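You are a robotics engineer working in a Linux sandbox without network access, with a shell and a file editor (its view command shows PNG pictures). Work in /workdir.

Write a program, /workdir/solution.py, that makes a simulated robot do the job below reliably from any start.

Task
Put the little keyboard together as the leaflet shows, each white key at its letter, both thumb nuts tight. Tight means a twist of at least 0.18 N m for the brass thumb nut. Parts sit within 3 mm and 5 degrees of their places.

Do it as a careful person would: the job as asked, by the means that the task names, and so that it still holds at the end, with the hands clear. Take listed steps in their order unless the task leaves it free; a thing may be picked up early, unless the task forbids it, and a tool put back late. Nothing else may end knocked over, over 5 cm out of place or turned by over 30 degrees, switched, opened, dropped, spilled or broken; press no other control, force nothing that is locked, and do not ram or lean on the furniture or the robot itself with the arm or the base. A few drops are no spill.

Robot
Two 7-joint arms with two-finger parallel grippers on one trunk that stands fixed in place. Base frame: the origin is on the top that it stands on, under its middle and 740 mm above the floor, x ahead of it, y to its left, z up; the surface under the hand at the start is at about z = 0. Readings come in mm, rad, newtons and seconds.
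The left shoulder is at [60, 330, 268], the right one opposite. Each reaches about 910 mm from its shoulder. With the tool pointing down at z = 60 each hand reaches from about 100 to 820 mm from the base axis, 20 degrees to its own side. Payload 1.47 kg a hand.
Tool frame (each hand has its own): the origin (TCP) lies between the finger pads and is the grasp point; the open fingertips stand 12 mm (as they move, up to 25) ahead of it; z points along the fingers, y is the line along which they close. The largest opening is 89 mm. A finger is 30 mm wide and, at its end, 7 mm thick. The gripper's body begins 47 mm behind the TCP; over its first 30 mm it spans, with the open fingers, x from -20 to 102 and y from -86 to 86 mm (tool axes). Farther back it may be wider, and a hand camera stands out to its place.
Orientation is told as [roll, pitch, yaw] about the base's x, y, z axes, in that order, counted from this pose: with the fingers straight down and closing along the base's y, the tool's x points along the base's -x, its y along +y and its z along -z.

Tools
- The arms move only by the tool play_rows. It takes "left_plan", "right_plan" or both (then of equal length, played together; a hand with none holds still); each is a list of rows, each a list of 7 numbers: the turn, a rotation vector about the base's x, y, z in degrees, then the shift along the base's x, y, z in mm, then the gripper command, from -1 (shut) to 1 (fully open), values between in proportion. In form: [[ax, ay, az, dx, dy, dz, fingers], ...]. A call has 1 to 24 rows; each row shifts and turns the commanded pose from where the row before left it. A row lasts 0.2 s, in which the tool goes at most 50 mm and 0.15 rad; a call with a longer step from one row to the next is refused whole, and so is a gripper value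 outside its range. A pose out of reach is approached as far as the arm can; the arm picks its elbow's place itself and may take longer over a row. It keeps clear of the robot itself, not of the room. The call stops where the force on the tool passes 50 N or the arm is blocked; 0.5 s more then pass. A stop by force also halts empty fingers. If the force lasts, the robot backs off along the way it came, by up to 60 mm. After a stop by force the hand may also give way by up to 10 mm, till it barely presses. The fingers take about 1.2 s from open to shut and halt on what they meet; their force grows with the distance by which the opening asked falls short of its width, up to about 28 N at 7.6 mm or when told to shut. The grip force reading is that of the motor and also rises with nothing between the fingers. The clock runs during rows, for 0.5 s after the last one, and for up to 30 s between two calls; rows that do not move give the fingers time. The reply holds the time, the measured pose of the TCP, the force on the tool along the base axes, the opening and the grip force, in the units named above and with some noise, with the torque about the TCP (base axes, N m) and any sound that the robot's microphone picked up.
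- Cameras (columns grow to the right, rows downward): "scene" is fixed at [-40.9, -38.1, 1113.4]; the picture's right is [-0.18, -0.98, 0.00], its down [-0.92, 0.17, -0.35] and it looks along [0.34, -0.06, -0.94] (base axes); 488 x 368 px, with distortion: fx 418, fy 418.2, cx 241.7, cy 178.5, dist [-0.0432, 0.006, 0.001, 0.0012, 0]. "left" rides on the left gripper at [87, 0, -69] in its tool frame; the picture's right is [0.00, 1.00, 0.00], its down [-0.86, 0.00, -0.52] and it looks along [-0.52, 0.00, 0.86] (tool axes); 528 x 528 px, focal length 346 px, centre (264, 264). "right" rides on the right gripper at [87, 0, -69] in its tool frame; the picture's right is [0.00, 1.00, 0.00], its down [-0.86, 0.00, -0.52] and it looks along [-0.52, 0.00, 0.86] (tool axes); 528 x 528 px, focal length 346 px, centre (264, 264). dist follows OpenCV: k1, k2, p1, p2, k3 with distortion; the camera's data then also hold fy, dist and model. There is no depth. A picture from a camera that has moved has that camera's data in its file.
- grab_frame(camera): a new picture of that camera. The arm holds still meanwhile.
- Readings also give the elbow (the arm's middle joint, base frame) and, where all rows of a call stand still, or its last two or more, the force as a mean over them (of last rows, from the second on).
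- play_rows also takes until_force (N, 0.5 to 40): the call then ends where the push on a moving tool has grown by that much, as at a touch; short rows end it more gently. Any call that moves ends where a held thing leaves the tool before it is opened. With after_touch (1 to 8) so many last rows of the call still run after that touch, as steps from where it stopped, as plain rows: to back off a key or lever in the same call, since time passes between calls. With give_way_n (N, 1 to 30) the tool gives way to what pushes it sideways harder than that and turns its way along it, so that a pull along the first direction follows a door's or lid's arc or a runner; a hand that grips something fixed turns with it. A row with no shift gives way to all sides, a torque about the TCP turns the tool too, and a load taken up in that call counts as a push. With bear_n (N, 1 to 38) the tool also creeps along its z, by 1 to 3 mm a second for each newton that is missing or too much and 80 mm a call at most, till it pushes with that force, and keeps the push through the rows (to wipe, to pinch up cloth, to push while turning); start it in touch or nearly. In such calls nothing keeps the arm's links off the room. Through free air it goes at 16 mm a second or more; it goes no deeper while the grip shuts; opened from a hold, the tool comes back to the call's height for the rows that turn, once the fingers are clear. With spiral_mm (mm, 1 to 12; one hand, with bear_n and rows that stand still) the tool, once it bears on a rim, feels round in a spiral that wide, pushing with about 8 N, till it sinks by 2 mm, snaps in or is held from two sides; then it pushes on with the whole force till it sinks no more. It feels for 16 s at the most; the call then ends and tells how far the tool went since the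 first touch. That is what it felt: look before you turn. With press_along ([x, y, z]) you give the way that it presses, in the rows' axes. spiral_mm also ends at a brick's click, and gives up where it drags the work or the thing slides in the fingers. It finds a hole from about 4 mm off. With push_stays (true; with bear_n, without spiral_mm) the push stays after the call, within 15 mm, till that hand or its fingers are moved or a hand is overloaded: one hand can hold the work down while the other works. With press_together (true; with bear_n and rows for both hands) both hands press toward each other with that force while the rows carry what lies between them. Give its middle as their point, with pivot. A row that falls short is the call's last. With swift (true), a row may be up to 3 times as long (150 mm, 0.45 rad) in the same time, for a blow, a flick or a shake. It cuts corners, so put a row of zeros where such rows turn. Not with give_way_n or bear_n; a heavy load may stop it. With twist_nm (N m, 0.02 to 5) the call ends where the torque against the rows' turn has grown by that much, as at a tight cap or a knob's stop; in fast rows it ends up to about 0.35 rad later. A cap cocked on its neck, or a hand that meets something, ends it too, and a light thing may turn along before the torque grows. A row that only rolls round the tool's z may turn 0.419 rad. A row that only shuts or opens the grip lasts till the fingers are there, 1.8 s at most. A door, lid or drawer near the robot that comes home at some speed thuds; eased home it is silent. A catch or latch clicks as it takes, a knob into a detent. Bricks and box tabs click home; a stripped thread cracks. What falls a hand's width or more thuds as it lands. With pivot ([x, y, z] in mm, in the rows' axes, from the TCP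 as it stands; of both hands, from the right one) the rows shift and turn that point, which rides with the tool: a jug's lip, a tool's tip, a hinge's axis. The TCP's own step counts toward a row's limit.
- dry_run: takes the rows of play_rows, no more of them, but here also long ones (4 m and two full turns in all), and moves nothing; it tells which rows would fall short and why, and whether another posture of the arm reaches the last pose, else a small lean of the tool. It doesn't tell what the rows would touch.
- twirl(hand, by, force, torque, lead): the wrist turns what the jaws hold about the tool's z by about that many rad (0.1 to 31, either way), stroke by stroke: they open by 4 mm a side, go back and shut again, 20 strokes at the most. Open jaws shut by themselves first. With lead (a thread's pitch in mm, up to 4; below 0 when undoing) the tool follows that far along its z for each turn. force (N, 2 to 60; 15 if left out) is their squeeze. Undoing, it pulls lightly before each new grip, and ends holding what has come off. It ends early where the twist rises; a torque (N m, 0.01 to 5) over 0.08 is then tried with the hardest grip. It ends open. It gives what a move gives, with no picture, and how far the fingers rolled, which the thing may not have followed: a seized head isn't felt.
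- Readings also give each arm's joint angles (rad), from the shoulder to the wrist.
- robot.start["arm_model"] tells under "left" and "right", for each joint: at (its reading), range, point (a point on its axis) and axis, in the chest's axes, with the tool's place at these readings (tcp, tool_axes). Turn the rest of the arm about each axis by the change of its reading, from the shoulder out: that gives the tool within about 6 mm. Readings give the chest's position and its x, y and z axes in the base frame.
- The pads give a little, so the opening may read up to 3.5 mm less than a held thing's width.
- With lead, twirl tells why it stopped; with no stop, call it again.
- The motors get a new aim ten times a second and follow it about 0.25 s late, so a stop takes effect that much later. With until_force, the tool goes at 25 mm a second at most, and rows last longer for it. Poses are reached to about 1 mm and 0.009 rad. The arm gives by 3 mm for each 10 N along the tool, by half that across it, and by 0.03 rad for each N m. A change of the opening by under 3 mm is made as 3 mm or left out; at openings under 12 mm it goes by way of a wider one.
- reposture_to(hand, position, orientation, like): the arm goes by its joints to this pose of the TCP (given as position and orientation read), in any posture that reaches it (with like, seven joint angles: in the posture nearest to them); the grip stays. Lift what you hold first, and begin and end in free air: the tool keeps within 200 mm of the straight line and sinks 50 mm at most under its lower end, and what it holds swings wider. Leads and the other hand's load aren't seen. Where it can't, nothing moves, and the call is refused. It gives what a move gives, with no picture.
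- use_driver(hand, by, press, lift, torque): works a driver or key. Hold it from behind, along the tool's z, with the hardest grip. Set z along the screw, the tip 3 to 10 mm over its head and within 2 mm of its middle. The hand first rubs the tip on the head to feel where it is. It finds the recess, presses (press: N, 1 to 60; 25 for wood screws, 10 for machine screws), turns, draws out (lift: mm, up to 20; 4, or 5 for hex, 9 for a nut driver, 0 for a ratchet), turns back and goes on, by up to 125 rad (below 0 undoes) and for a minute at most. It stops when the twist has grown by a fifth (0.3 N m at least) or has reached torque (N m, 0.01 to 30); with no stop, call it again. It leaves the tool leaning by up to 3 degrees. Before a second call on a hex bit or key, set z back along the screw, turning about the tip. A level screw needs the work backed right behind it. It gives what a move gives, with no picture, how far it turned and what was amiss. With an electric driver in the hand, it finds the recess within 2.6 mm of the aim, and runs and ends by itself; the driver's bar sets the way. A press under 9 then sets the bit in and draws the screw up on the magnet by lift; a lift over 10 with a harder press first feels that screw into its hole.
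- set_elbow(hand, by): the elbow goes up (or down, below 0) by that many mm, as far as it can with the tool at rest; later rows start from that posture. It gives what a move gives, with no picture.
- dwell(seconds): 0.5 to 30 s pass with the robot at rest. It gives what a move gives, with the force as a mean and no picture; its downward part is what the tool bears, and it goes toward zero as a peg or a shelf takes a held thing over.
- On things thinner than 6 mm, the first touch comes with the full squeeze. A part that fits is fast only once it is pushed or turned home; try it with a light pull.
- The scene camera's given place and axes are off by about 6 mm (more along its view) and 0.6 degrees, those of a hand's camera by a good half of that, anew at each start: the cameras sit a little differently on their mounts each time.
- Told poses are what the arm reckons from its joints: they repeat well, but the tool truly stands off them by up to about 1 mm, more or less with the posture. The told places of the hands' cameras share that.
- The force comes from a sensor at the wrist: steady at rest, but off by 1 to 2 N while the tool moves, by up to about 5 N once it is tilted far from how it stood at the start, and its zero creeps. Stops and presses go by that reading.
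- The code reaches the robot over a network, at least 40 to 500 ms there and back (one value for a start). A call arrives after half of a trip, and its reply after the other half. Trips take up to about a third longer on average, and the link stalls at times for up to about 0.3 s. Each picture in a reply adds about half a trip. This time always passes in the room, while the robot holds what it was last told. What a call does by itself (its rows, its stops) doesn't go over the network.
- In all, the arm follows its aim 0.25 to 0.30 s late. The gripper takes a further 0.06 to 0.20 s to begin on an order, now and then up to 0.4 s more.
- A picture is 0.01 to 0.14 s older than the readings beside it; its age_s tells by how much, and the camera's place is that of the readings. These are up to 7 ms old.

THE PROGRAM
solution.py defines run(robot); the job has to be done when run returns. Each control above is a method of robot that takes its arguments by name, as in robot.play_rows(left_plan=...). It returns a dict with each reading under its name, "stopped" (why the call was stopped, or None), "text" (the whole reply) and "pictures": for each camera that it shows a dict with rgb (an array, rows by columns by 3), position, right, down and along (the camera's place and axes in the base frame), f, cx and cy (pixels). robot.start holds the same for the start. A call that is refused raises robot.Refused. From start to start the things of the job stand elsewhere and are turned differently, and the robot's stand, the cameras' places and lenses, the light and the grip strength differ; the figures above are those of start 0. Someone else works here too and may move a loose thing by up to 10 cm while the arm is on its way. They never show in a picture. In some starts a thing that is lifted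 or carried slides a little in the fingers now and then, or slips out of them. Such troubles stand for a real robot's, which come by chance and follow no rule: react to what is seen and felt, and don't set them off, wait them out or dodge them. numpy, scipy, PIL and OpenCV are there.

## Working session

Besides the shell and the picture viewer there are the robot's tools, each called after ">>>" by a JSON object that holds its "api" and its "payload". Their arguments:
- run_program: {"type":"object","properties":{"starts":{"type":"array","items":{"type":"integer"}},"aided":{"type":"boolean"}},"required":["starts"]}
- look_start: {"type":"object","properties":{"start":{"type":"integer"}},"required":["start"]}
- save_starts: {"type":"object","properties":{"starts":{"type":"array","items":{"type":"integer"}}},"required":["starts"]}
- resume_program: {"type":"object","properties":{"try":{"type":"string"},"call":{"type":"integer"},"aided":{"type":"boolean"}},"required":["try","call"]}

Start 0 reads:
t: 0.0
left_position: [356.7, 161.8, 333.4]
left_orientation: [0.0, 0.0, 0.0]
left_contact_force: [0.0, 0.1, 0.0]
left_torque: [-0.01, 0.01, 0.0]
left_opening: 88.8
left_grip_force: 0.1
left_joint angles: [1.077, -0.525, -0.424, 2.178, -0.209, 1.452, -2.412]
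left_elbow: [29.0, 432.9, 545.8]
right_position: [432.5, -245.3, 341.4]
right_orientation: [0.0, 0.0, -0.002]
right_contact_force: [-0.1, 0.0, -0.1]
right_torque: [0.0, -0.01, 0.0]
right_opening: 88.8
right_grip_force: 0.1
right_joint angles: [1.62, -0.766, -0.942, 2.002, -0.597, 1.641, -2.347]
right_elbow: [111.0, -508.8, 500.0]
chest position: [0.0, 0.0, 267.9]
chest axes: [[1.0, -0.0004, 0.0], [0.0004, 1.0, 0.0], [0.0, 0.0, 1.0]]
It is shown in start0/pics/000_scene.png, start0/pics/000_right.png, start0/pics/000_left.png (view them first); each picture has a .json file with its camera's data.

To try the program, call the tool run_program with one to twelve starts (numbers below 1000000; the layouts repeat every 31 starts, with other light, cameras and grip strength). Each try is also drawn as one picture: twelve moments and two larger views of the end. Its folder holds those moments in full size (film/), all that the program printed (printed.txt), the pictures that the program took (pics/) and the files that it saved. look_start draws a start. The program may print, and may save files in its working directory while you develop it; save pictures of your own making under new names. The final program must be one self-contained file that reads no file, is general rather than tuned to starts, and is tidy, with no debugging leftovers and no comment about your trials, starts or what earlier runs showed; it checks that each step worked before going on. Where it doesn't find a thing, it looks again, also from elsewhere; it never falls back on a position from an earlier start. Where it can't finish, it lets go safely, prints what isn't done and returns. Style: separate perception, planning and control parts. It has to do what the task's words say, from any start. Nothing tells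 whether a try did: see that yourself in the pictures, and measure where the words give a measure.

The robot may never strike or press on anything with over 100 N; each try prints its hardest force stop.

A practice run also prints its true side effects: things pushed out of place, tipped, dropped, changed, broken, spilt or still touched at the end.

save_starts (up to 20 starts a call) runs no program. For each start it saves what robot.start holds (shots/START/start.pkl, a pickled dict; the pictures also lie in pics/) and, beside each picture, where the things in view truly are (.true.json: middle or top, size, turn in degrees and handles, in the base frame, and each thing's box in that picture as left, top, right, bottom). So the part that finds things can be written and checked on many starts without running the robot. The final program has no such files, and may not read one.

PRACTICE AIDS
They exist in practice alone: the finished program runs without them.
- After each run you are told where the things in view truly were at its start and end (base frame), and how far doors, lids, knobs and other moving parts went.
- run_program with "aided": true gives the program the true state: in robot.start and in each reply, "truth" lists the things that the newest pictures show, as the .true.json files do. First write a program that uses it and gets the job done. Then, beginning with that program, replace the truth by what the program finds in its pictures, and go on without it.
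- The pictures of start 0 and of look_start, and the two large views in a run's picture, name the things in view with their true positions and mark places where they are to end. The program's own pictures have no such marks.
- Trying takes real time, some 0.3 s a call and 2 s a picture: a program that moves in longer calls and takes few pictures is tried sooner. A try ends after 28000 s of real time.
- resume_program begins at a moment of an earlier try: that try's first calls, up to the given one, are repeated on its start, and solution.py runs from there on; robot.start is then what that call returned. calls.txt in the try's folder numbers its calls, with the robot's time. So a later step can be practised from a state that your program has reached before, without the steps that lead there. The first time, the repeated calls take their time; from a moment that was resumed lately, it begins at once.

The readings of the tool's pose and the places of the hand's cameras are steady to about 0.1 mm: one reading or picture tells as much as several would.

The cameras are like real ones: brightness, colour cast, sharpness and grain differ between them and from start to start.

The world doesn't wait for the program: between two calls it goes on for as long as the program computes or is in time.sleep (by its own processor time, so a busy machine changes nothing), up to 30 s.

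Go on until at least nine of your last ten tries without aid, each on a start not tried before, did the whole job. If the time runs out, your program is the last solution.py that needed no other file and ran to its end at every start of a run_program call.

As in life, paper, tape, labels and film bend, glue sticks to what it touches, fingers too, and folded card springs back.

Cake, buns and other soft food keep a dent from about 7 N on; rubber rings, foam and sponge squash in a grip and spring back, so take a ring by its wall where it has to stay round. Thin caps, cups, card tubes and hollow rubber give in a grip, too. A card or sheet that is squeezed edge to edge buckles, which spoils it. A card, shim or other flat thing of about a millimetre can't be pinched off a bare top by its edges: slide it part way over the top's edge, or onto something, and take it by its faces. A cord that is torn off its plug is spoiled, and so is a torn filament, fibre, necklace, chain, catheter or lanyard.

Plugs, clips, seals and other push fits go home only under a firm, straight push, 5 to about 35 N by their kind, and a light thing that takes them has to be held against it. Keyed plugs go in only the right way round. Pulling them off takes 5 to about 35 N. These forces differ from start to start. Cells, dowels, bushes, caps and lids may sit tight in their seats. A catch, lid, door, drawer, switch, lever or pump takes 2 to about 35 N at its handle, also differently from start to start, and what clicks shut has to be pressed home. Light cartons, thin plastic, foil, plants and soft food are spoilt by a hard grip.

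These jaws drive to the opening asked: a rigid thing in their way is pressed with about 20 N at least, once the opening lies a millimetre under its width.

```bash
cd /workdir; ls -laR . | head -50; cat start0/pics/*.json; nproc; free -g; python3 -V
```

```text
.:
total 16
drwxr-xr-x  4 agent agent 4096 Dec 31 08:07 .
drwxr-xr-x 22 root  root  4096 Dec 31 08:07 ..
drwxr-xr-x  2 agent agent 4096 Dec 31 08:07 pics
drwxr-xr-x  3 agent agent 4096 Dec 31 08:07 start0

./pics:
total 8
drwxr-xr-x 2 agent agent 4096 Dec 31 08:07 .
drwxr-xr-x 4 agent agent 4096 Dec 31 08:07 ..

./start0:
total 12
drwxr-xr-x 3 agent agent 4096 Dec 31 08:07 .
drwxr-xr-x 4 agent agent 4096 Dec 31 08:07 ..
drwxr-xr-x 2 agent agent 4096 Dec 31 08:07 pics

./start0/pics:
total 1120
drwxr-xr-x 2 agent agent   4096 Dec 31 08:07 .
drwxr-xr-x 3 agent agent   4096 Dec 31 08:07 ..
-rw-r--r-- 1 agent agent    192 Jan  1  1970 000_left.json
-rw-r--r-- 1 agent agent 444682 Jan  1  1970 000_left.png
-rw-r--r-- 1 agent agent    194 Jan  1  1970 000_right.json
-rw-r--r-- 1 agent agent 374524 Jan  1  1970 000_right.png
-rw-r--r-- 1 agent agent    272 Jan  1  1970 000_scene.json
-rw-r--r-- 1 agent agent 299147 Jan  1  1970 000_scene.png
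{"position": [270.2, 161.9, 402.9], "right": [-0.0003, 1.0, 0.0011], "down": [0.8562, -0.0003, 0.5167], "along": [0.5167, 0.001, -0.8562], "f": 345.7, "cx": 264.0, "cy": 264.0, "age_s": 0.038}{"position": [346.0, -245.0, 410.7], "right": [0.0012, 1.0, 0.0003], "down": [0.8563, -0.0012, 0.5165], "along": [0.5166, -0.0003, -0.8563], "f": 345.7, "cx": 264.0, "cy": 264.0, "age_s": 0.024}{"position": [-40.9, -38.1, 1113.4], "right": [-0.183, -0.9831, 0.0], "down": [-0.9214, 0.1715, -0.3487], "along": [0.3428, -0.0638, -0.9373], "f": 418.0, "cx": 241.7, "cy": 178.5, "fy": 418.2, "dist": [-0.0432, 0.006, 0.001, 0.0012, 0], "model": "radial", "age_s": 0.022}2
               total        used        free      shared  buff/cache   available
Mem:               3           0           3           0           0           3
Swap:              0           0           0
Python 3.13.15
```

View /workdir/start0/pics/000_scene.png

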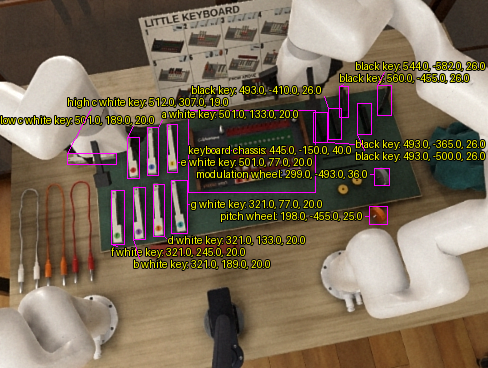

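View /workdir/start0/pics/000_right.png

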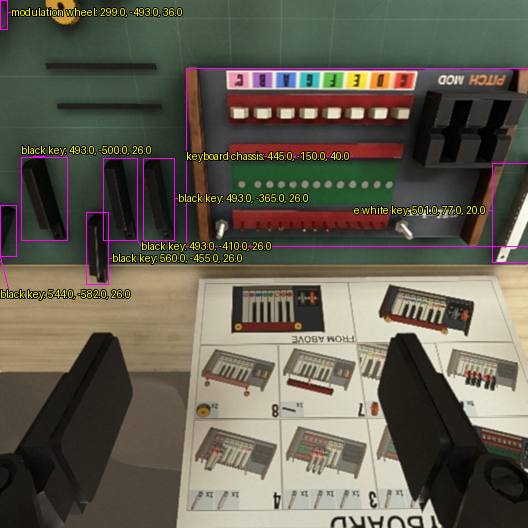

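View /workdir/start0/pics/000_left.png

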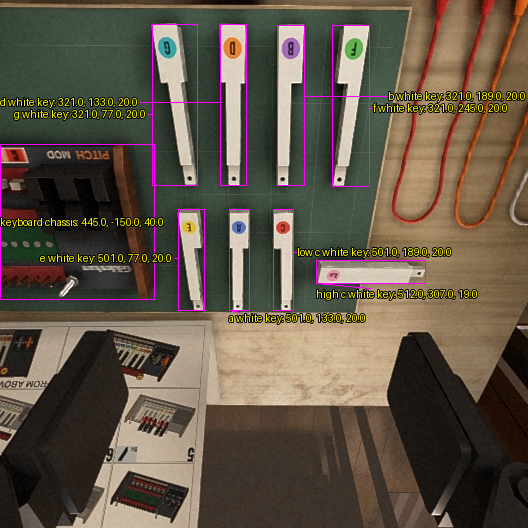

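>>> {"api": "save_starts", "payload": {"starts": [0,1,2,3,4,5,6,7,8,9,10,11,12,13,14,15,16,17,18,19]}}

```text
shots/0: start.pkl, pics/000_scene.true.json, pics/000_right.true.json, pics/000_left.true.json
shots/1: start.pkl, pics/000_scene.true.json, pics/000_right.true.json, pics/000_left.true.json
shots/2: start.pkl, pics/000_scene.true.json, pics/000_right.true.json, pics/000_left.true.json
shots/3: start.pkl, pics/000_scene.true.json, pics/000_right.true.json, pics/000_left.true.json
shots/4: start.pkl, pics/000_scene.true.json, pics/000_right.true.json, pics/000_left.true.json
shots/5: start.pkl, pics/000_scene.true.json, pics/000_right.true.json, pics/000_left.true.json
shots/6: start.pkl, pics/000_scene.true.json, pics/000_right.true.json, pics/000_left.true.json
shots/7: start.pkl, pics/000_scene.true.json, pics/000_right.true.json, pics/000_left.true.json
shots/8: start.pkl, pics/000_scene.true.json, pics/000_right.true.json, pics/000_left.true.json
shots/9: start.pkl, pics/000_scene.true.json, pics/000_right.true.json, pics/000_left.true.json
shots/10: start.pkl, pics/000_scene.true.json, pics/000_right.true.json, pics/000_left.true.json
shots/11: start.pkl, pics/000_scene.true.json, pics/000_right.true.json, pics/000_left.true.json
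shots/12: start.pkl, pics/000_scene.true.json, pics/000_right.true.json, pics/000_left.true.json
shots/13: start.pkl, pics/000_scene.true.json, pics/000_right.true.json, pics/000_left.true.json
shots/14: start.pkl, pics/000_scene.true.json, pics/000_right.true.json, pics/000_left.true.json
shots/15: start.pkl, pics/000_scene.true.json, pics/000_right.true.json, pics/000_left.true.json
shots/16: start.pkl, pics/000_scene.true.json, pics/000_right.true.json, pics/000_left.true.json
shots/17: start.pkl, pics/000_scene.true.json, pics/000_right.true.json, pics/000_left.true.json
shots/18: start.pkl, pics/000_scene.true.json, pics/000_right.true.json, pics/000_left.true.json
shots/19: start.pkl, pics/000_scene.true.json, pics/000_right.true.json, pics/000_left.true.json
```

>>> {"api": "look_start", "payload": {"start": 1}}

```text
t: 0.0
left_position: [369.2, 523.4, 307.9]
left_orientation: [0.0, 0.0, 0.0]
left_contact_force: [-0.1, 0.0, 0.0]
left_torque: [-0.01, -0.01, 0.0]
left_opening: 88.9
left_grip_force: 0.1
left_joint angles: [-0.972, -0.415, 0.339, 2.19, 0.138, 1.347, 2.45]
left_elbow: [33.1, 259.9, 556.0]
right_position: [391.2, 20.1, 362.8]
right_orientation: [-0.002, 0.0, -0.002]
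right_contact_force: [0.2, 0.1, -0.1]
right_torque: [-0.01, 0.02, 0.0]
right_opening: 88.9
right_grip_force: 0.0
right_joint angles: [0.71, 0.021, 0.105, 1.63, -0.003, 1.491, -2.325]
right_elbow: [101.0, -288.0, 560.1]
chest position: [0.1, 0.2, 267.9]
chest axes: [[1.0, -0.0004, 0.0], [0.0004, 1.0, 0.0], [0.0, 0.0, 1.0]]
pictures: runs/002_start1/pics/000_scene.png, runs/002_start1/pics/000_right.png, runs/002_start1/pics/000_left.png
```

```bash
cd /workdir; cat shots/0/pics/000_scene.true.json; echo; ls shots/0/pics; python3 -c "
import pickle
d=pickle.load(open('shots/0/start.pkl','rb'))
for k,v in d.items():
    if k=='pictures':
        for c,p in v.items(): print(c,{a:(b if a!='rgb' else b.shape) for a,b in p.items()})
    else: print(k,v)
"; pip list 2>/dev/null
```

```text
{"time_s": 0.0, "things": [{"name": "keyboard chassis", "centre": [445.0, -150.0, 40.0], "size": [334.0, 186.0, 58.0], "yaw": -90.0, "tilt": 0, "foot_top_z": [11.0, 69.0], "box": [188, 110, 315, 192]}, {"name": "low c white key", "centre": [501.0, 189.0, 20.0], "size": [22.0, 149.0, 18.0], "yaw": -88.0, "tilt": 0, "foot_top_z": [11.0, 29.0], "box": [127, 137, 139, 178]}, {"name": "d white key", "centre": [321.0, 133.0, 20.0], "size": [22.0, 149.0, 18.0], "yaw": -92.0, "tilt": 0, "foot_top_z": [11.0, 29.0], "box": [153, 184, 164, 236]}, {"name": "e white key", "centre": [501.0, 77.0, 20.0], "size": [22.0, 149.0, 18.0], "yaw": -89.0, "tilt": 0, "foot_top_z": [11.0, 29.0], "box": [167, 124, 177, 172]}, {"name": "f white key", "centre": [321.0, 245.0, 20.0], "size": [23.0, 149.0, 18.0], "yaw": -91.0, "tilt": 0, "foot_top_z": [11.0, 29.0], "box": [111, 190, 124, 244]}, {"name": "g white key", "centre": [321.0, 77.0, 20.0], "size": [22.0, 149.0, 18.0], "yaw": -88.0, "tilt": 0, "foot_top_z": [11.0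, 29.0], "box": [171, 180, 187, 233]}, {"name": "a white key", "centre": [501.0, 133.0, 20.0], "size": [22.0, 149.0, 18.0], "yaw": -92.0, "tilt": 0, "foot_top_z": [11.0, 29.0], "box": [147, 127, 158, 175]}, {"name": "b white key", "centre": [321.0, 189.0, 20.0], "size": [23.0, 149.0, 18.0], "yaw": -89.0, "tilt": 0, "foot_top_z": [11.0, 29.0], "box": [133, 187, 145, 239]}, {"name": "high c white key", "centre": [512.0, 307.0, 19.0], "size": [23.0, 149.0, 18.0], "yaw": -6.0, "tilt": 8, "foot_top_z": [0.0, 38.0], "box": [67, 153, 116, 164]}, {"name": "black key", "centre": [493.0, -365.0, 26.0], "size": [12.0, 102.0, 30.0], "yaw": -88.0, "tilt": 0, "foot_top_z": [11.0, 41.0], "box": [313, 112, 327, 142]}, {"name": "black key", "centre": [493.0, -410.0, 26.0], "size": [12.0, 102.0, 30.0], "yaw": -91.0, "tilt": 0, "foot_top_z": [11.0, 41.0], "box": [328, 108, 341, 139]}, {"name": "black key", "centre": [560.0, -455.0, 26.0], "size": [12.0, 102.0, 30.0], "yaw": -101.0, "tilt": 0, "foot_top_z": [11.0, 41.0], "box": [339, 86, 348, 117]}, {"name": "black key", "centre": [493.0, -500.0, 26.0], "size": [12.0, 102.0, 30.0], "yaw": -92.0, "tilt": 0, "foot_top_z": [11.0, 41.0], "box": [357, 103, 371, 134]}, {"name": "black key", "centre": [544.0, -582.0, 26.0], "size": [12.0, 102.0, 30.0], "yaw": -124.0, "tilt": 0, "foot_top_z": [11.0, 41.0], "box": [377, 85, 391, 115]}, {"name": "pitch wheel", "centre": [198.0, -455.0, 25.0], "size": [30.0, 49.0, 49.0], "yaw": 117.0, "tilt": 0, "foot_top_z": [0.0, 49.0], "box": [369, 206, 387, 224]}, {"name": "modulation wheel", "centre": [299.0, -493.0, 36.0], "size": [30.0, 49.0, 49.0], "yaw": 105.0, "tilt": 0, "foot_top_z": [11.0, 60.0], "box": [374, 168, 389, 185]}]}
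000_left.json
000_left.png
000_left.true.json
000_right.json
000_right.png
000_right.true.json
000_scene.json
000_scene.png
000_scene.true.json
stopped None
text t: 0.0
left_position: [356.7, 161.8, 333.4]
left_orientation: [0.0, 0.0, 0.0]
left_contact_force: [0.0, 0.1, 0.0]
left_torque: [-0.01, 0.01, 0.0]
left_opening: 88.8
left_grip_force: 0.1
left_joint angles: [1.077, -0.525, -0.424, 2.178, -0.209, 1.452, -2.412]
left_elbow: [29.0, 432.9, 545.8]
right_position: [432.5, -245.3, 341.4]
right_orientation: [0.0, 0.0, -0.002]
right_contact_force: [-0.1, 0.0, -0.1]
right_torque: [0.0, -0.01, 0.0]
right_opening: 88.8
right_grip_force: 0.1
right_joint angles: [1.62, -0.766, -0.942, 2.002, -0.597, 1.641, -2.347]
right_elbow: [111.0, -508.8, 500.0]
chest position: [0.0, 0.0, 267.9]
chest axes: [[1.0, -0.0004, 0.0], [0.0004, 1.0, 0.0], [0.0, 0.0, 1.0]]
t 0.0
left_position [356.7, 161.8, 333.4]
left_orientation [0.0, 0.0, 0.0]
left_contact_force [0.0, 0.1, 0.0]
left_torque [-0.01, 0.01, 0.0]
left_opening 88.8
left_grip_force 0.1
left_joint angles [1.077, -0.525, -0.424, 2.178, -0.209, 1.452, -2.412]
left_elbow [29.0, 432.9, 545.8]
right_position [432.5, -245.3, 341.4]
right_orientation [0.0, 0.0, -0.002]
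right_contact_force [-0.1, 0.0, -0.1]
right_torque [0.0, -0.01, 0.0]
right_opening 88.8
right_grip_force 0.1
right_joint angles [1.62, -0.766, -0.942, 2.002, -0.597, 1.641, -2.347]
right_elbow [111.0, -508.8, 500.0]
chest position [0.0, 0.0, 267.9]
chest axes [[1.0, -0.0004, 0.0], [0.0004, 1.0, 0.0], [0.0, 0.0, 1.0]]
scene {'position': array([ -40.9,  -38.1, 1113.4]), 'right': array([-0.183 , -0.9831,  0.    ]), 'down': array([-0.9214,  0.1715, -0.3487]), 'along': array([ 0.3428, -0.0638, -0.9373]), 'f': 418.0, 'cx': 241.7, 'cy': 178.5, 'fy': 418.2, 'dist': array([-0.0432,  0.006 ,  0.001 ,  0.0012,  0.    ]), 'model': 'radial', 'age_s': 0.022, 'rgb': (368, 488, 3)}
right {'position': array([ 346. , -245. ,  410.7]), 'right': array([1.2e-03, 1.0e+00, 3.0e-04]), 'down': array([ 0.8563, -0.0012,  0.5165]), 'along': array([ 5.166e-01, -3.000e-04, -8.563e-01]), 'f': 345.7, 'cx': 264.0, 'cy': 264.0, 'age_s': 0.024, 'rgb': (528, 528, 3)}
left {'position': array([270.2, 161.9, 402.9]), 'right': array([-3.0e-04,  1.0e+00,  1.1e-03]), 'down': array([ 8.562e-01, -3.000e-04,  5.167e-01]), 'along': array([ 0.5167,  0.001 , -0.8562]), 'f': 345.7, 'cx': 264.0, 'cy': 264.0, 'age_s': 0.038, 'rgb': (528, 528, 3)}
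arm_model {'left': {'at': [1.07757, -0.52517, -0.42499, 2.17817, -0.20996, 1.45229, -2.4117], 'range': [[-3.05433, 3.05433], [-2.02458, 2.05949], [-3.05433, 3.05433], [-0.05236, 3.15905], [-3.05433, 3.05433], [-1.65806, 3.10669], [-3.05433, 3.05433]], 'point': [[60.0, 330.0, 0.0], [60.0, 330.0, 0.0], [-9.6, 459.4, 253.5], [29.1, 433.2, 277.5], [300.1, 212.5, 312.1], [300.1, 212.5, 312.1], [356.7, 161.9, 215.1]], 'axis': [[0.0, 0.0, -1.0], [0.8808, 0.4735, 0.0], [0.2374, -0.4417, -0.8652], [0.6336, 0.7456, -0.2067], [-0.7402, 0.6619, 0.1187], [0.6666, 0.7454, 0.0003], [0.0001, -0.0005, 1.0]], 'slides': [False, False, False, False, False, False, False], 'tcp': [356.7, 162.0, 65.3], 'tool_axes': [[-1.0, -0.0002, 0.0001], [-0.0002, 1.0, 0.0005], [-0.0001, 0.0005, -1.0]]}, 'right': {'at': [1.62036, -0.76655, -0.94248, 2.00259, -0.5976, 1.63991, -2.34747], 'range': [[-3.05433, 3.05433], [-2.02458, 2.05949], [-3.05433, 3.05433], [-0.05236, 3.15905], [-3.05433, 3.05433], [-1.65806, 3.10669], [-3.05433, 3.05433]], 'point': [[60.0, -330.0, 0.0], [60.0, -330.0, 0.0], [70.1, -533.0, 211.1], [111.4, -508.7, 232.5], [379.2, -299.1, 320.0], [379.2, -299.1, 320.0], [432.6, -245.0, 223.0]], 'axis': [[0.0, 0.0, 1.0], [-0.9988, -0.0496, 0.0], [0.0344, -0.6928, 0.7203], [-0.616, 0.5528, 0.5612], [0.7004, 0.7104, 0.0689], [-0.7121, 0.7021, -0.0002], [0.0, -0.0002, -1.0]], 'slides': [False, False, False, False, False, False, False], 'tcp': [432.6, -245.1, 73.2], 'tool_axes': [[-1.0, 0.0017, 0.0], [0.0017, 1.0, -0.0002], [0.0, -0.0002, -1.0]]}}
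```

View /workdir/runs/002_start1/pics/000_scene.png

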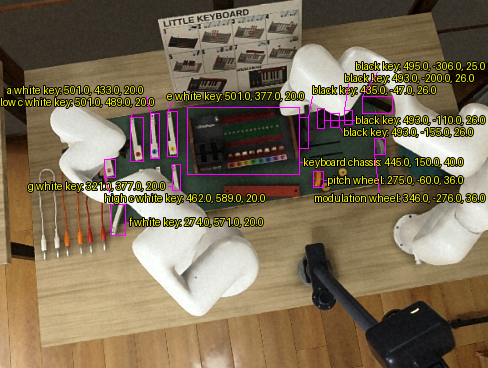

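View /workdir/runs/002_start1/pics/000_right.png

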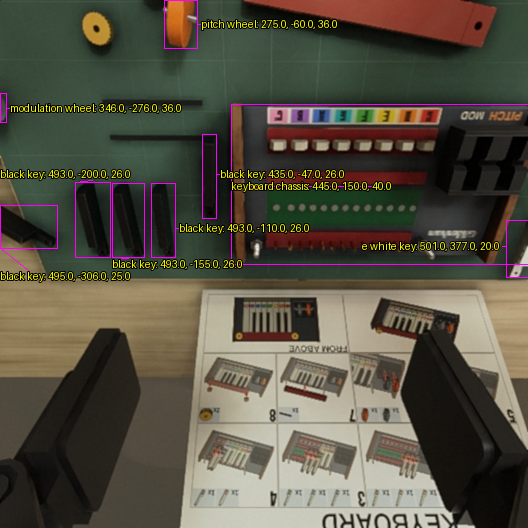

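>>> {"api": "save_starts", "payload": {"starts": [20,21,22,23,24,25,26,27,28,29,30,31,32,33,62,63]}}

```text
shots/20: start.pkl, pics/000_scene.true.json, pics/000_right.true.json, pics/000_left.true.json
shots/21: start.pkl, pics/000_scene.true.json, pics/000_right.true.json, pics/000_left.true.json
shots/22: start.pkl, pics/000_scene.true.json, pics/000_right.true.json, pics/000_left.true.json
shots/23: start.pkl, pics/000_scene.true.json, pics/000_right.true.json, pics/000_left.true.json
shots/24: start.pkl, pics/000_scene.true.json, pics/000_right.true.json, pics/000_left.true.json
shots/25: start.pkl, pics/000_scene.true.json, pics/000_right.true.json, pics/000_left.true.json
shots/26: start.pkl, pics/000_scene.true.json, pics/000_right.true.json, pics/000_left.true.json
shots/27: start.pkl, pics/000_scene.true.json, pics/000_right.true.json, pics/000_left.true.json
shots/28: start.pkl, pics/000_scene.true.json, pics/000_right.true.json, pics/000_left.true.json
shots/29: start.pkl, pics/000_scene.true.json, pics/000_right.true.json, pics/000_left.true.json
shots/30: start.pkl, pics/000_scene.true.json, pics/000_right.true.json, pics/000_left.true.json
shots/31: start.pkl, pics/000_scene.true.json, pics/000_right.true.json, pics/000_left.true.json
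shots/32: start.pkl, pics/000_scene.true.json, pics/000_right.true.json, pics/000_left.true.json
shots/33: start.pkl, pics/000_scene.true.json, pics/000_right.true.json, pics/000_left.true.json
shots/62: start.pkl, pics/000_scene.true.json, pics/000_right.true.json, pics/000_left.true.json
shots/63: start.pkl, pics/000_scene.true.json, pics/000_right.true.json, pics/000_left.true.json
```

```bash
cd /workdir; mkdir -p dev v; cat > dev/tab.py <<'E'
import json,sys,glob
def things(s):
    T={}
    for c in ['scene','left','right']:
        for t in json.load(open(f'shots/{s}/pics/000_{c}.true.json'))['things']:
            T[(t['name'],tuple(t['centre']))]=t
    return list(T.values())
if __name__=='__main__':
  for s in sys.argv[1:]:
    print('--',s)
    for t in things(s):
        print(f"{t['name']:20s}",t['centre'],t['size'] if 'key' not in t['name'] else '',t['yaw'],t['tilt'],t['foot_top_z'],{k:v for k,v in t.items() if k not in('name','centre','size','yaw','tilt','foot_top_z','box')} or '')
E
python3 dev/tab.py 1 2 3 4
```

```text
-- 1
keyboard chassis     [445.0, 150.0, 40.0]  -90.0 0 [11.0, 69.0] 
low c white key      [501.0, 489.0, 20.0]  -88.0 0 [11.0, 29.0] 
d white key          [321.0, 433.0, 20.0]  -92.0 0 [11.0, 29.0] 
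e white key          [501.0, 377.0, 20.0]  -89.0 0 [11.0, 29.0] 
f white key          [274.0, 571.0, 20.0]  67.0 0 [11.0, 29.0] 
g white key          [321.0, 377.0, 20.0]  -88.0 0 [11.0, 29.0] 
a white key          [501.0, 433.0, 20.0]  -92.0 0 [11.0, 29.0] 
b white key          [321.0, 489.0, 20.0]  -89.0 0 [11.0, 29.0] 
high c white key     [462.0, 589.0, 20.0]  -84.0 0 [11.0, 29.0] 
black key            [435.0, -47.0, 26.0]  -94.0 0 [11.0, 41.0] 
black key            [493.0, -110.0, 26.0]  -91.0 0 [11.0, 41.0] 
black key            [493.0, -155.0, 26.0]  -89.0 0 [11.0, 41.0] 
black key            [493.0, -200.0, 26.0]  -92.0 0 [11.0, 41.0] 
black key            [495.0, -306.0, 25.0]  -29.0 13 [0.0, 51.0] 
pitch wheel          [275.0, -60.0, 36.0] [30.0, 49.0, 49.0] 76.0 147 [2.0, 70.0] 
modulation wheel     [346.0, -276.0, 36.0] [30.0, 49.0, 49.0] -79.0 0 [11.0, 60.0] 
-- 2
keyboard chassis     [445.0, 150.0, 40.0]  -90.0 0 [11.0, 69.0] 
low c white key      [500.0, 489.0, 20.0]  -88.0 0 [11.0, 29.0] 
d white key          [320.0, 433.0, 20.0]  -92.0 0 [11.0, 29.0] 
e white key          [500.0, 377.0, 20.0]  -89.0 0 [11.0, 29.0] 
f white key          [320.0, 591.0, 20.0]  -64.0 0 [11.0, 29.0] 
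g white key          [320.0, 377.0, 20.0]  -88.0 0 [11.0, 29.0] 
a white key          [500.0, 433.0, 20.0]  -92.0 0 [11.0, 29.0] 
b white key          [320.0, 489.0, 20.0]  -89.0 0 [11.0, 29.0] 
high c white key     [531.0, 579.0, 20.0]  130.0 0 [11.0, 29.0] 
black key            [493.0, -65.0, 26.0]  -88.0 0 [11.0, 41.0] 
black key            [493.0, -110.0, 26.0]  -91.0 0 [11.0, 41.0] 
black key            [493.0, -155.0, 26.0]  -89.0 0 [11.0, 41.0] 
black key            [473.0, -213.0, 26.0]  101.0 0 [11.0, 41.0] 
pitch wheel          [342.0, -210.0, 36.0] [30.0, 49.0, 49.0] 162.0 0 [11.0, 60.0] 
modulation wheel     [205.0, -63.0, 25.0] [30.0, 49.0, 49.0] -178.0 0 [0.0, 49.0] 
hinge cover          [253.0, 203.0, 20.0] [236.0, 32.0, 17.0] 128.0 0 [11.0, 28.0] 
-- 3
keyboard chassis     [445.0, -150.0, 40.0]  -90.0 0 [11.0, 69.0] 
low c white key      [501.0, 189.0, 20.0]  -88.0 0 [11.0, 29.0] 
d white key          [321.0, 133.0, 20.0]  -92.0 0 [11.0, 29.0] 
e white key          [501.0, 77.0, 20.0]  -89.0 0 [11.0, 29.0] 
f white key          [316.0, 261.0, 20.0]  -91.0 0 [11.0, 29.0] 
g white key          [321.0, 77.0, 20.0]  -88.0 0 [11.0, 29.0] 
a white key          [501.0, 133.0, 20.0]  -92.0 0 [11.0, 29.0] 
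b white key          [321.0, 189.0, 20.0]  -89.0 0 [11.0, 29.0] 
high c white key     [501.0, 245.0, 20.0]  -91.0 0 [11.0, 29.0] 
black key            [493.0, -365.0, 26.0]  -88.0 0 [11.0, 41.0] 
black key            [493.0, -410.0, 26.0]  -91.0 0 [11.0, 41.0] 
black key            [493.0, -455.0, 26.0]  -89.0 0 [11.0, 41.0] 
black key            [493.0, -500.0, 26.0]  -92.0 0 [11.0, 41.0] 
black key            [499.0, -605.0, 26.0]  176.0 0 [11.0, 41.0] 
pitch wheel          [304.0, -382.0, 36.0] [30.0, 49.0, 49.0] 92.0 0 [11.0, 60.0] 
modulation wheel     [401.0, -536.0, 36.0] [30.0, 49.0, 49.0] 72.0 0 [11.0, 60.0] 
-- 4
keyboard chassis     [445.0, 150.0, 40.0]  -90.0 0 [11.0, 69.0] 
low c white key      [500.0, 489.0, 20.0]  -88.0 0 [11.0, 29.0] 
d white key          [325.0, 442.0, 20.0]  -91.0 0 [11.0, 29.0] 
e white key          [500.0, 377.0, 20.0]  -89.0 0 [11.0, 29.0] 
f white key          [327.0, 584.0, 20.0]  -83.0 0 [11.0, 29.0] 
g white key          [320.0, 377.0, 20.0]  -88.0 0 [11.0, 29.0] 
a white key          [500.0, 433.0, 20.0]  -92.0 0 [11.0, 29.0] 
b white key          [293.0, 527.0, 20.0]  -97.0 0 [11.0, 29.0] 
high c white key     [493.0, 604.0, 20.0]  -132.0 6 [4.0, 35.0] 
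black key            [493.0, -65.0, 26.0]  -88.0 0 [11.0, 41.0] 
black key            [493.0, -110.0, 26.0]  -91.0 0 [11.0, 41.0] 
black key            [623.0, -152.0, 10.0]  -6.0 99 [-3.0, 24.0] 
black key            [502.0, -193.0, 26.0]  130.0 0 [11.0, 41.0] 
black key            [570.0, -277.0, 26.0]  94.0 0 [11.0, 41.0] 
pitch wheel          [343.0, -284.0, 36.0] [30.0, 49.0, 49.0] 123.0 0 [11.0, 60.0] 
modulation wheel     [216.0, -165.0, 15.0] [30.0, 49.0, 49.0] 12.0 103 [-11.0, 41.0] 
```

```bash
cd /workdir; cat > dev/tab2.py <<'E'
import sys
sys.path.insert(0,'dev')
from tab import things
import collections
by=collections.defaultdict(list)
for s in range(31):
    T=things(s)
    ch=[t for t in T if t['name']=='keyboard chassis'][0]
    print(s,'chassis',ch['centre'],ch['yaw'],len(T),[t['name'] for t in T if 'key' not in t['name'] and 'wheel' not in t['name']])
    for t in T:
        by[t['name']].append((s,t['centre'][0],t['centre'][1]-ch['centre'][1],t['centre'][2],t['yaw'],t['tilt'],t['foot_top_z'],t['size']))
for n,v in by.items():
    if 'chassis' in n: continue
    print(n,v[0][-1],len(v))
    if 'white' in n:
        for x in v:
            if x[5]!=0 or x[3]!=20: print('   ',x[:-1])
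    elif 'black' in n:
        for x in v:
            if x[5]!=0 or x[3]!=26: print('   ',x[:-1])
    else:
        print('   ',' | '.join(f"{x[0]}:{x[1]:.0f},{x[2]:.0f},{x[3]:.0f} y{x[4]:.0f} t{x[5]}" for x in v))
E
python3 dev/tab2.py
```

```text
0 chassis [445.0, -150.0, 40.0] -90.0 16 []
1 chassis [445.0, 150.0, 40.0] -90.0 16 []
2 chassis [445.0, 150.0, 40.0] -90.0 16 ['hinge cover']
3 chassis [445.0, -150.0, 40.0] -90.0 16 []
4 chassis [445.0, 150.0, 40.0] -90.0 16 []
5 chassis [445.0, -250.0, 40.0] -90.0 16 []
6 chassis [445.0, 150.0, 40.0] -90.0 16 []
7 chassis [445.0, 150.0, 40.0] -90.0 16 []
8 chassis [445.0, 50.0, 40.0] -90.0 16 []
9 chassis [480.0, -35.0, 40.0] 83.0 16 ['hinge cover']
10 chassis [445.0, 200.0, 40.0] -90.0 16 []
11 chassis [445.0, 200.0, 40.0] -90.0 16 []
12 chassis [395.0, -100.0, 40.0] -90.0 16 []
13 chassis [445.0, 150.0, 40.0] -90.0 16 []
14 chassis [445.0, -150.0, 40.0] -90.0 16 []
15 chassis [445.0, 50.0, 40.0] -90.0 16 []
16 chassis [445.0, 100.0, 40.0] -90.0 16 ['hinge cover']
17 chassis [445.0, -50.0, 40.0] -90.0 16 ['hinge cover']
18 chassis [443.0, 134.0, 40.0] 86.0 16 []
19 chassis [445.0, 150.0, 40.0] -90.0 16 []
20 chassis [445.0, -150.0, 40.0] -90.0 16 []
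21 chassis [445.0, 150.0, 40.0] -90.0 16 []
22 chassis [445.0, 150.0, 40.0] -90.0 16 []
23 chassis [445.0, -150.0, 40.0] -90.0 16 []
24 chassis [445.0, -150.0, 40.0] -90.0 16 []
25 chassis [480.0, -157.0, 40.0] 85.0 16 []
26 chassis [445.0, 150.0, 40.0] -90.0 16 []
27 chassis [445.0, -50.0, 40.0] -90.0 16 []
28 chassis [445.0, 200.0, 40.0] -90.0 16 []
29 chassis [445.0, 200.0, 40.0] -90.0 16 []
30 chassis [445.0, -250.0, 40.0] -90.0 16 []
low c white key [22.0, 149.0, 18.0] 31
d white key [22.0, 149.0, 18.0] 31
e white key [22.0, 149.0, 18.0] 31
f white key [23.0, 149.0, 18.0] 31
    (6, 264.0, 448.0, 21.0, 50.0, 1, [11.0, 32.0])
    (8, 254.0, 438.0, 21.0, -133.0, 1, [11.0, 32.0])
    (18, 256.0, 458.0, 21.0, 29.0, 1, [11.0, 32.0])
    (22, 241.0, 433.0, 21.0, -141.0, 1, [11.0, 32.0])
g white key [22.0, 149.0, 18.0] 31
a white key [22.0, 149.0, 18.0] 31
b white key [23.0, 149.0, 18.0] 31
high c white key [23.0, 149.0, 18.0] 31
    (0, 512.0, 457.0, 19.0, -6.0, 8, [0.0, 38.0])
    (4, 493.0, 454.0, 20.0, -132.0, 6, [4.0, 35.0])
    (14, 501.0, 458.0, 19.0, 23.0, 8, [0.0, 38.0])
    (17, 469.0, 462.0, 18.0, -119.0, 10, [1.0, 35.0])
    (19, 484.0, 454.0, 19.0, 115.0, 15, [0.0, 39.0])
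    (21, 433.0, 467.0, 14.0, -90.0, 60, [0.0, 29.0])
    (23, 473.0, 474.0, 14.0, -45.0, 87, [-1.0, 29.0])
    (26, 512.0, 459.0, 18.0, 117.0, 13, [0.0, 37.0])
    (27, 465.0, 453.0, 20.0, -20.0, 8, [0.0, 39.0])
black key [12.0, 102.0, 30.0] 154
    (1, 495.0, -456.0, 25.0, -29.0, 13, [0.0, 51.0])
    (4, 623.0, -302.0, 10.0, -6.0, 99, [-3.0, 24.0])
    (5, 612.0, -309.0, 12.0, 0.0, 102, [-1.0, 26.0])
    (6, 497.0, -464.0, 24.0, 144.0, 11, [0.0, 47.0])
    (20, 524.0, -458.0, 15.0, 92.0, 0, [0.0, 30.0])
    (21, 472.0, -462.0, 24.0, -168.0, 11, [0.0, 48.0])
pitch wheel [30.0, 49.0, 49.0] 29
    0:198,-305,25 y117 t0 | 1:275,-210,36 y76 t147 | 2:342,-360,36 y162 t0 | 3:304,-232,36 y92 t0 | 4:343,-434,36 y123 t0 | 5:197,-176,25 y149 t0 | 6:307,-349,36 y-134 t0 | 7:324,-310,36 y66 t0 | 8:300,-362,36 y-168 t0 | 9:240,-374,36 y-149 t0 | 10:418,-407,36 y165 t0 | 11:360,-432,36 y-157 t0 | 12:308,-353,36 y54 t0 | 13:320,-352,36 y97 t0 | 14:193,-285,15 y167 t71 | 15:402,-370,36 y-6 t0 | 18:373,-344,36 y-110 t0 | 19:333,-365,36 y-15 t0 | 20:365,-395,36 y-145 t0 | 21:363,-399,36 y-2 t0 | 22:334,-365,36 y-38 t0 | 23:233,-287,36 y20 t0 | 24:335,-411,36 y131 t0 | 25:362,-438,36 y-94 t0 | 26:313,-428,36 y51 t0 | 27:420,-403,36 y-36 t0 | 28:404,-360,36 y180 t0 | 29:322,-412,36 y36 t0 | 30:233,-208,36 y-14 t0
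modulation wheel [30.0, 49.0, 49.0] 30
    0:299,-343,36 y105 t0 | 1:346,-426,36 y-79 t0 | 2:205,-213,25 y-178 t0 | 3:401,-386,36 y72 t0 | 4:216,-315,15 y12 t103 | 5:371,-261,36 y-79 t3 | 6:314,-254,36 y-64 t0 | 7:370,-225,36 y-90 t0 | 8:206,-156,25 y-177 t0 | 10:353,-335,36 y-14 t0 | 11:392,-344,36 y-102 t0 | 12:119,-344,15 y167 t110 | 13:309,-425,36 y166 t0 | 14:409,-440,36 y59 t0 | 15:370,-225,36 y-90 t0 | 16:317,-405,36 y107 t0 | 17:408,-244,36 y-15 t0 | 18:279,-381,36 y107 t0 | 19:322,-432,36 y-84 t0 | 20:342,-327,36 y59 t0 | 21:315,-292,36 y-35 t0 | 22:233,-215,36 y-110 t0 | 23:344,-427,36 y0 t0 | 24:344,-325,36 y77 t0 | 25:280,-393,36 y-173 t0 | 26:270,-209,36 y-105 t0 | 27:247,-385,36 y-115 t0 | 28:301,-400,36 y122 t0 | 29:303,-159,36 y108 t0 | 30:393,-409,36 y79 t0
hinge cover [236.0, 32.0, 17.0] 4
    2:253,53,20 y128 t0 | 9:186,-16,16 y-36 t4 | 16:197,25,17 y46 t5 | 17:209,153,18 y179 t5
```

```bash
cd /workdir; python3 -c "
from PIL import Image
import pickle
for part,rng in enumerate([range(0,12)]):
    M=Image.new('RGB',(488*4,368*3))
    for i,s in enumerate(rng):
        d=pickle.load(open(f'shots/{s}/start.pkl','rb'))
        M.paste(Image.fromarray(d['pictures']['scene']['rgb']),(488*(i%4),368*(i//4)))
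    M.save(f'v/m{part}.png')
"; python3 -c "import cv2,scipy,numpy;print(cv2.__version__,scipy.__version__,numpy.__version__)"; python3 -m pip list 2>/dev/null | head -50; which gcc g++ cc
```

```text
4.12.0 1.16.1 2.3.5which: no gcc in (/usr/local/sbin:/usr/local/bin:/usr/sbin:/usr/bin:/sbin:/bin)
which: no g++ in (/usr/local/sbin:/usr/local/bin:/usr/sbin:/usr/bin:/sbin:/bin)
which: no cc in (/usr/local/sbin:/usr/local/bin:/usr/sbin:/usr/bin:/sbin:/bin)
```

View /workdir/v/m0.png

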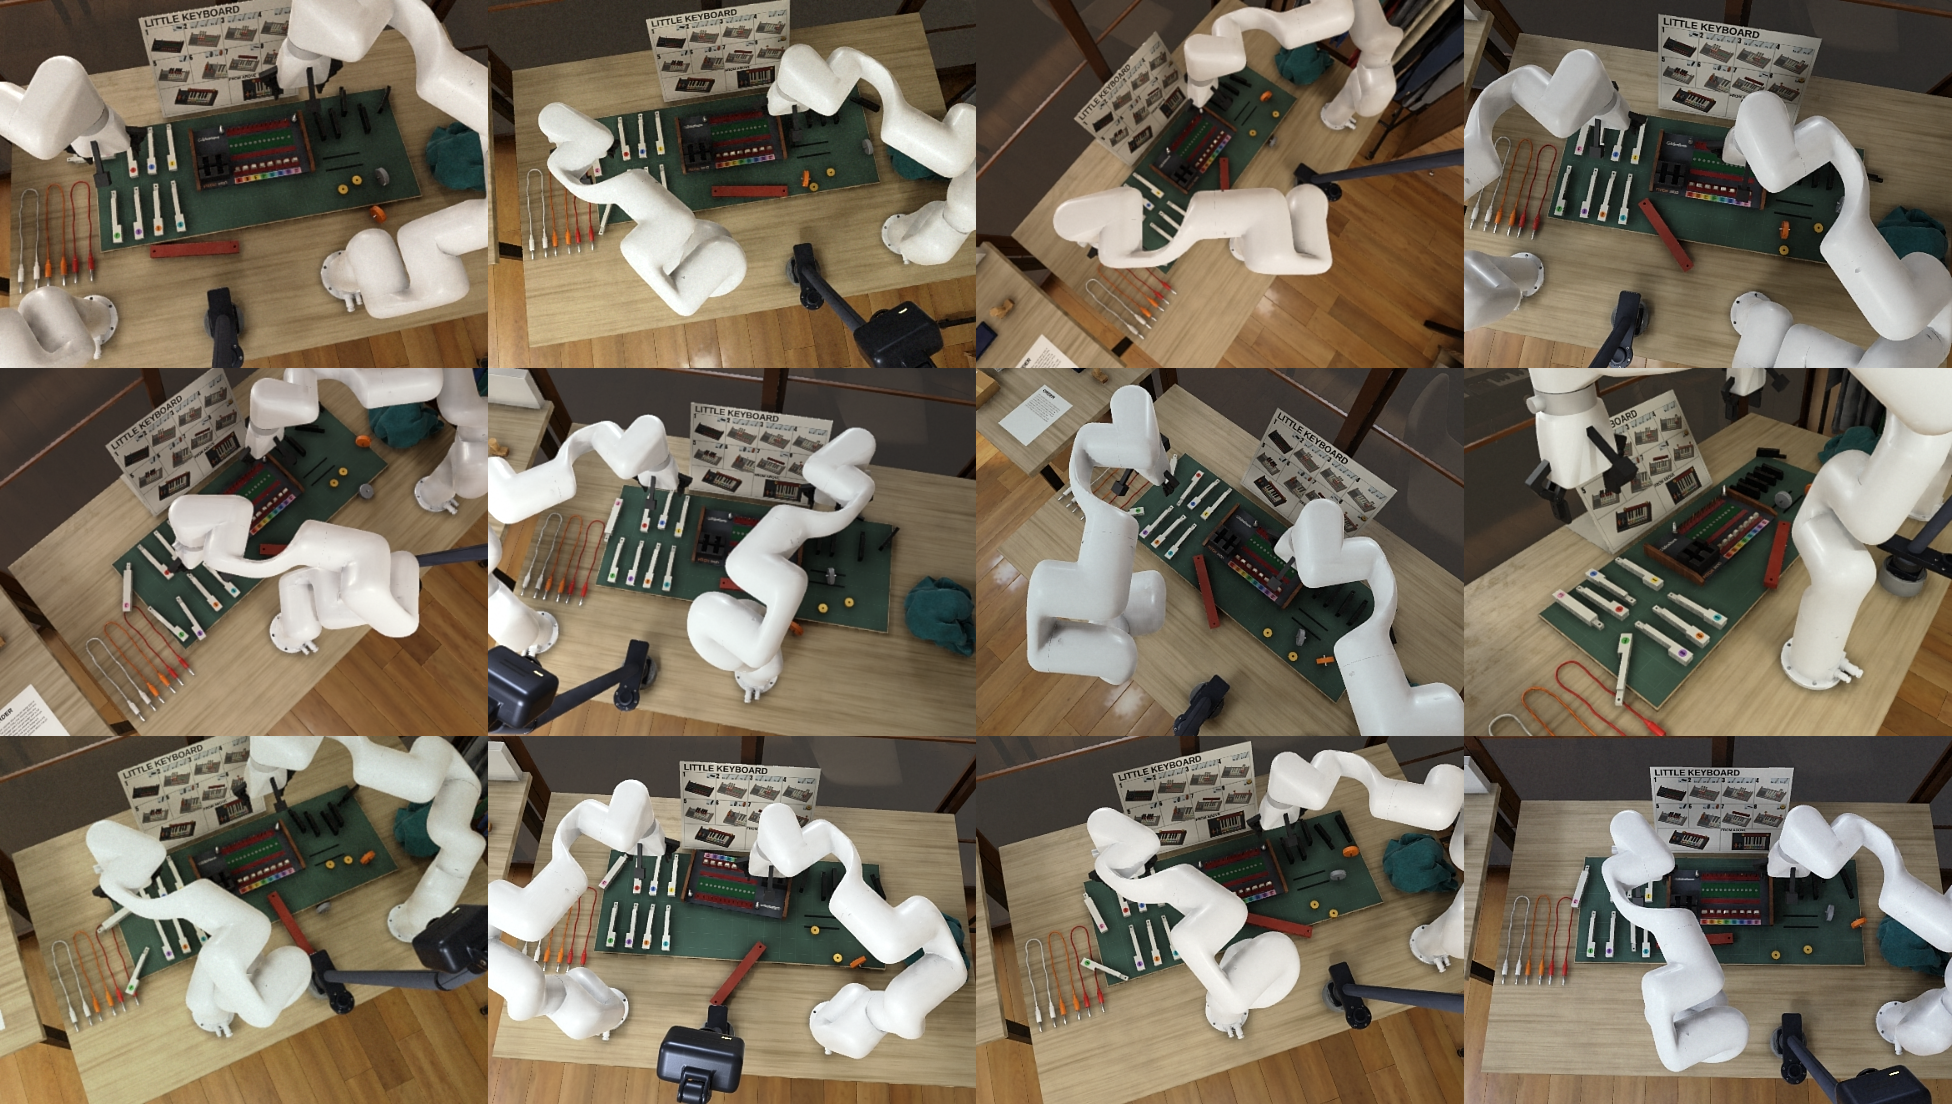

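```bash
cd /workdir; cat > dev/lib0.py <<'E'
import numpy as np, cv2, pickle, time
from scipy.spatial.transform import Rotation as Rot
R0=np.diag([-1.,1.,-1.])
def rpy(r,p,y): return Rot.from_euler('xyz',[r,p,y]).as_matrix()@R0
def rpyd(r,p,y): return rpy(*np.radians([r,p,y]))
CAM_T=np.array([87.,0,-69]); CAM_A=np.array([-0.5167,0,0.8562])
class Bot:
    def __init__(s,robot):
        s.r=robot; s.last=robot.start; s.g={h:(1. if robot.start[h+'_opening']>85 else -1.) for h in('left','right')}; s.n=0
    def pose(s,h): return np.array(s.last[h+'_position'],float), rpy(*s.last[h+'_orientation'])
    def rows(s,h,rows,**k):
        s.last=s.r.play_rows(**{h+'_plan':[list(map(float,r)) for r in rows]},**k)
        if s.last['stopped']: print('STOP',s.last['stopped'])
        return s.last
    def move(s,h,p,R=None,g=None,step=45,astep=0.14,**k):
        p0,Ra=s.pose(h)
        if R is None: R=Ra
        if g is not None: s.g[h]=g
        d=np.array(p,float)-p0; w=Rot.from_matrix(R@Ra.T).as_rotvec()
        n=int(max(1,np.ceil(np.linalg.norm(d)/step),np.ceil(np.linalg.norm(w)/astep)))
        row=[*np.degrees(w/n),*(d/n),s.g[h]]
        while n>0:
            m=min(n,24); n-=m
            if s.rows(h,[row]*m,**k)['stopped']: break
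        return s.last
    def grip(s,h,mm):
        s.g[h]=float(np.clip(mm/89*2-1,-1,1))
        return s.rows(h,[[0]*6+[s.g[h]]]*2)
    def look(s,h,target,dist,R,name=None):
        p=np.array(target,float)-R@(CAM_A*dist)-R@CAM_T
        s.move(h,p,R)
        print('look',name,p.round(1),s.pose(h)[0])
        return s.snap(h,name)
    def snap(s,h,name=None):
        r=s.r.grab_frame(camera=h); pic=r['pictures'][h]
        if name: pickle.dump((pic,{k:v for k,v in r.items() if k!='pictures'},{k:v for k,v in s.last.items() if k!='pictures'}),open(name+'.pkl','wb'))
        return pic
E
cat > dev/e1.py <<'E'
def run(robot):
    b=Bot(robot); h='right'
    t=time.time()
    r=b.move(h,[430,-150,340]); print(r['text'],list(r['pictures']),time.time()-t)
    b.move('left',[330,330,340])
    for i,(y,z) in enumerate([(-100,130)]):
        b.look(h,[690,y,z],330,rpyd(0,-25,0),'leaf')
    print(b.r.grab_frame(camera='scene')['text'])
    b.look(h,[445,-150,40],260,rpyd(0,31,0),'top')
    print(b.last['text'])
E
cat dev/lib0.py dev/e1.py > solution.py
```

```text
(no output)
```

>>> {"api": "run_program", "payload": {"starts": [0], "aided": true}}

```text
start 0: the program ran to its end; ended at 10 s after 7 calls; force stops 0; side effects: none; picture: runs/004_start0/film.png
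truly, at the start (base frame, mm): keyboard chassis middle [445.0, -150.0, 40.0], turned -90.0 degrees; low c white key middle [501.0, 189.0, 20.0], turned -88.0 degrees; d white key middle [321.0, 133.0, 20.0], turned -92.0 degrees; e white key middle [501.0, 77.0, 20.0], turned -89.0 degrees; f white key middle [321.0, 245.0, 20.0], turned -91.0 degrees; g white key middle [321.0, 77.0, 20.0], turned -88.0 degrees; a white key middle [501.0, 133.0, 20.0], turned -92.0 degrees; b white key middle [321.0, 189.0, 20.0], turned -89.0 degrees; high c white key middle [512.0, 307.0, 19.0], turned -6.0 degrees; black key middle [493.0, -365.0, 26.0], turned -88.0 degrees; black key middle [493.0, -410.0, 26.0], turned -91.0 degrees; black key middle [560.0, -455.0, 26.0], turned -101.0 degrees; black key middle [493.0, -500.0, 26.0], turned -92.0 degrees; black key middle [544.0, -582.0, 26.0], turned -124.0 degrees; pitch wheel middle [198.0, -455.0, 25.0], turned 117.0 degrees; modulation wheel middle [299.0, -493.0, 36.0], turned 105.0 degrees
truly, at the end (base frame, mm): keyboard chassis middle [445.0, -150.0, 40.0], turned -90.0 degrees; low c white key middle [501.0, 189.0, 20.0], turned -88.0 degrees; d white key middle [321.0, 133.0, 20.0], turned -92.0 degrees; e white key middle [501.0, 77.0, 20.0], turned -89.0 degrees; f white key middle [321.0, 245.0, 20.0], turned -91.0 degrees; g white key middle [321.0, 77.0, 20.0], turned -88.0 degrees; a white key middle [501.0, 133.0, 20.0], turned -92.0 degrees; b white key middle [321.0, 189.0, 20.0], turned -89.0 degrees; high c white key middle [512.0, 307.0, 19.0], turned -6.0 degrees; black key middle [493.0, -365.0, 26.0], turned -88.0 degrees; black key middle [493.0, -410.0, 26.0], turned -91.0 degrees; black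 key middle [560.0, -455.0, 26.0], turned -101.0 degrees; black key middle [493.0, -500.0, 26.0], turned -92.0 degrees; black key middle [544.0, -582.0, 26.0], turned -124.0 degrees; modulation wheel middle [299.0, -493.0, 36.0], turned 105.0 degrees; hinge cover middle [195.0, 48.0, 9.0], turned -97.0 degrees
t: 1.4
left_position: [356.7, 161.8, 333.4]
left_orientation: [0.0, 0.0, 0.0]
left_contact_force: [0.0, 0.1, 0.0]
left_torque: [-0.02, -0.01, 0.0]
left_opening: 88.8
left_grip_force: 0.0
left_joint angles: [1.077, -0.525, -0.424, 2.178, -0.209, 1.452, -2.412]
left_elbow: [29.0, 432.9, 545.8]
right_position: [430.1, -149.9, 339.4]
right_orientation: [-0.002, 0.002, -0.003]
right_contact_force: [-0.3, 0.3, 0.7]
right_torque: [-0.05, -0.03, 0.01]
right_opening: 88.8
right_grip_force: 0.1
right_joint angles: [1.817, -0.579, -1.026, 1.93, -0.487, 1.545, -2.25]
right_elbow: [137.0, -453.0, 527.9]
right joints allow a turn about the tool's z of: [5.585, -1.396]
chest position: [0.0, 0.0, 267.9]
chest axes: [[1.0, 0.0, 0.0], [0.0, 1.0, 0.0], [0.0, 0.0, 1.0]] [] 0.9340765476226807
look leaf [ 524.1 -100.   288.2] [523.9 -99.8 289.1]
taken
look top [ 483.5 -150.   196.1] [ 482.9 -149.3  195.4]
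t: 9.0
left_position: [330.0, 329.6, 339.9]
left_orientation: [0.0, 0.0, 0.0]
left_contact_force: [-0.2, 0.4, 0.0]
left_torque: [-0.06, -0.03, 0.0]
left_opening: 88.8
left_grip_force: 0.1
left_joint angles: [0.885, -0.888, -0.525, 2.3, -0.401, 1.651, -2.641]
left_elbow: [-45.9, 501.0, 488.0]
right_position: [482.9, -149.3, 195.4]
right_orientation: [0.002, 0.537, -0.002]
right_contact_force: [0.3, -0.2, 0.1]
right_torque: [0.03, 0.03, -0.02]
right_opening: 88.8
right_grip_force: 0.0
right_joint angles: [2.594, -0.792, -1.92, 1.557, -0.389, 1.73, -2.391]
right_elbow: [275.0, -403.1, 461.0]
right joints allow a turn about the tool's z of: [5.76, -1.222]
chest position: [0.0, 0.0, 267.9]
chest axes: [[1.0, 0.0001, 0.0], [-0.0001, 1.0, 0.0], [0.0, 0.0, 1.0]]
```

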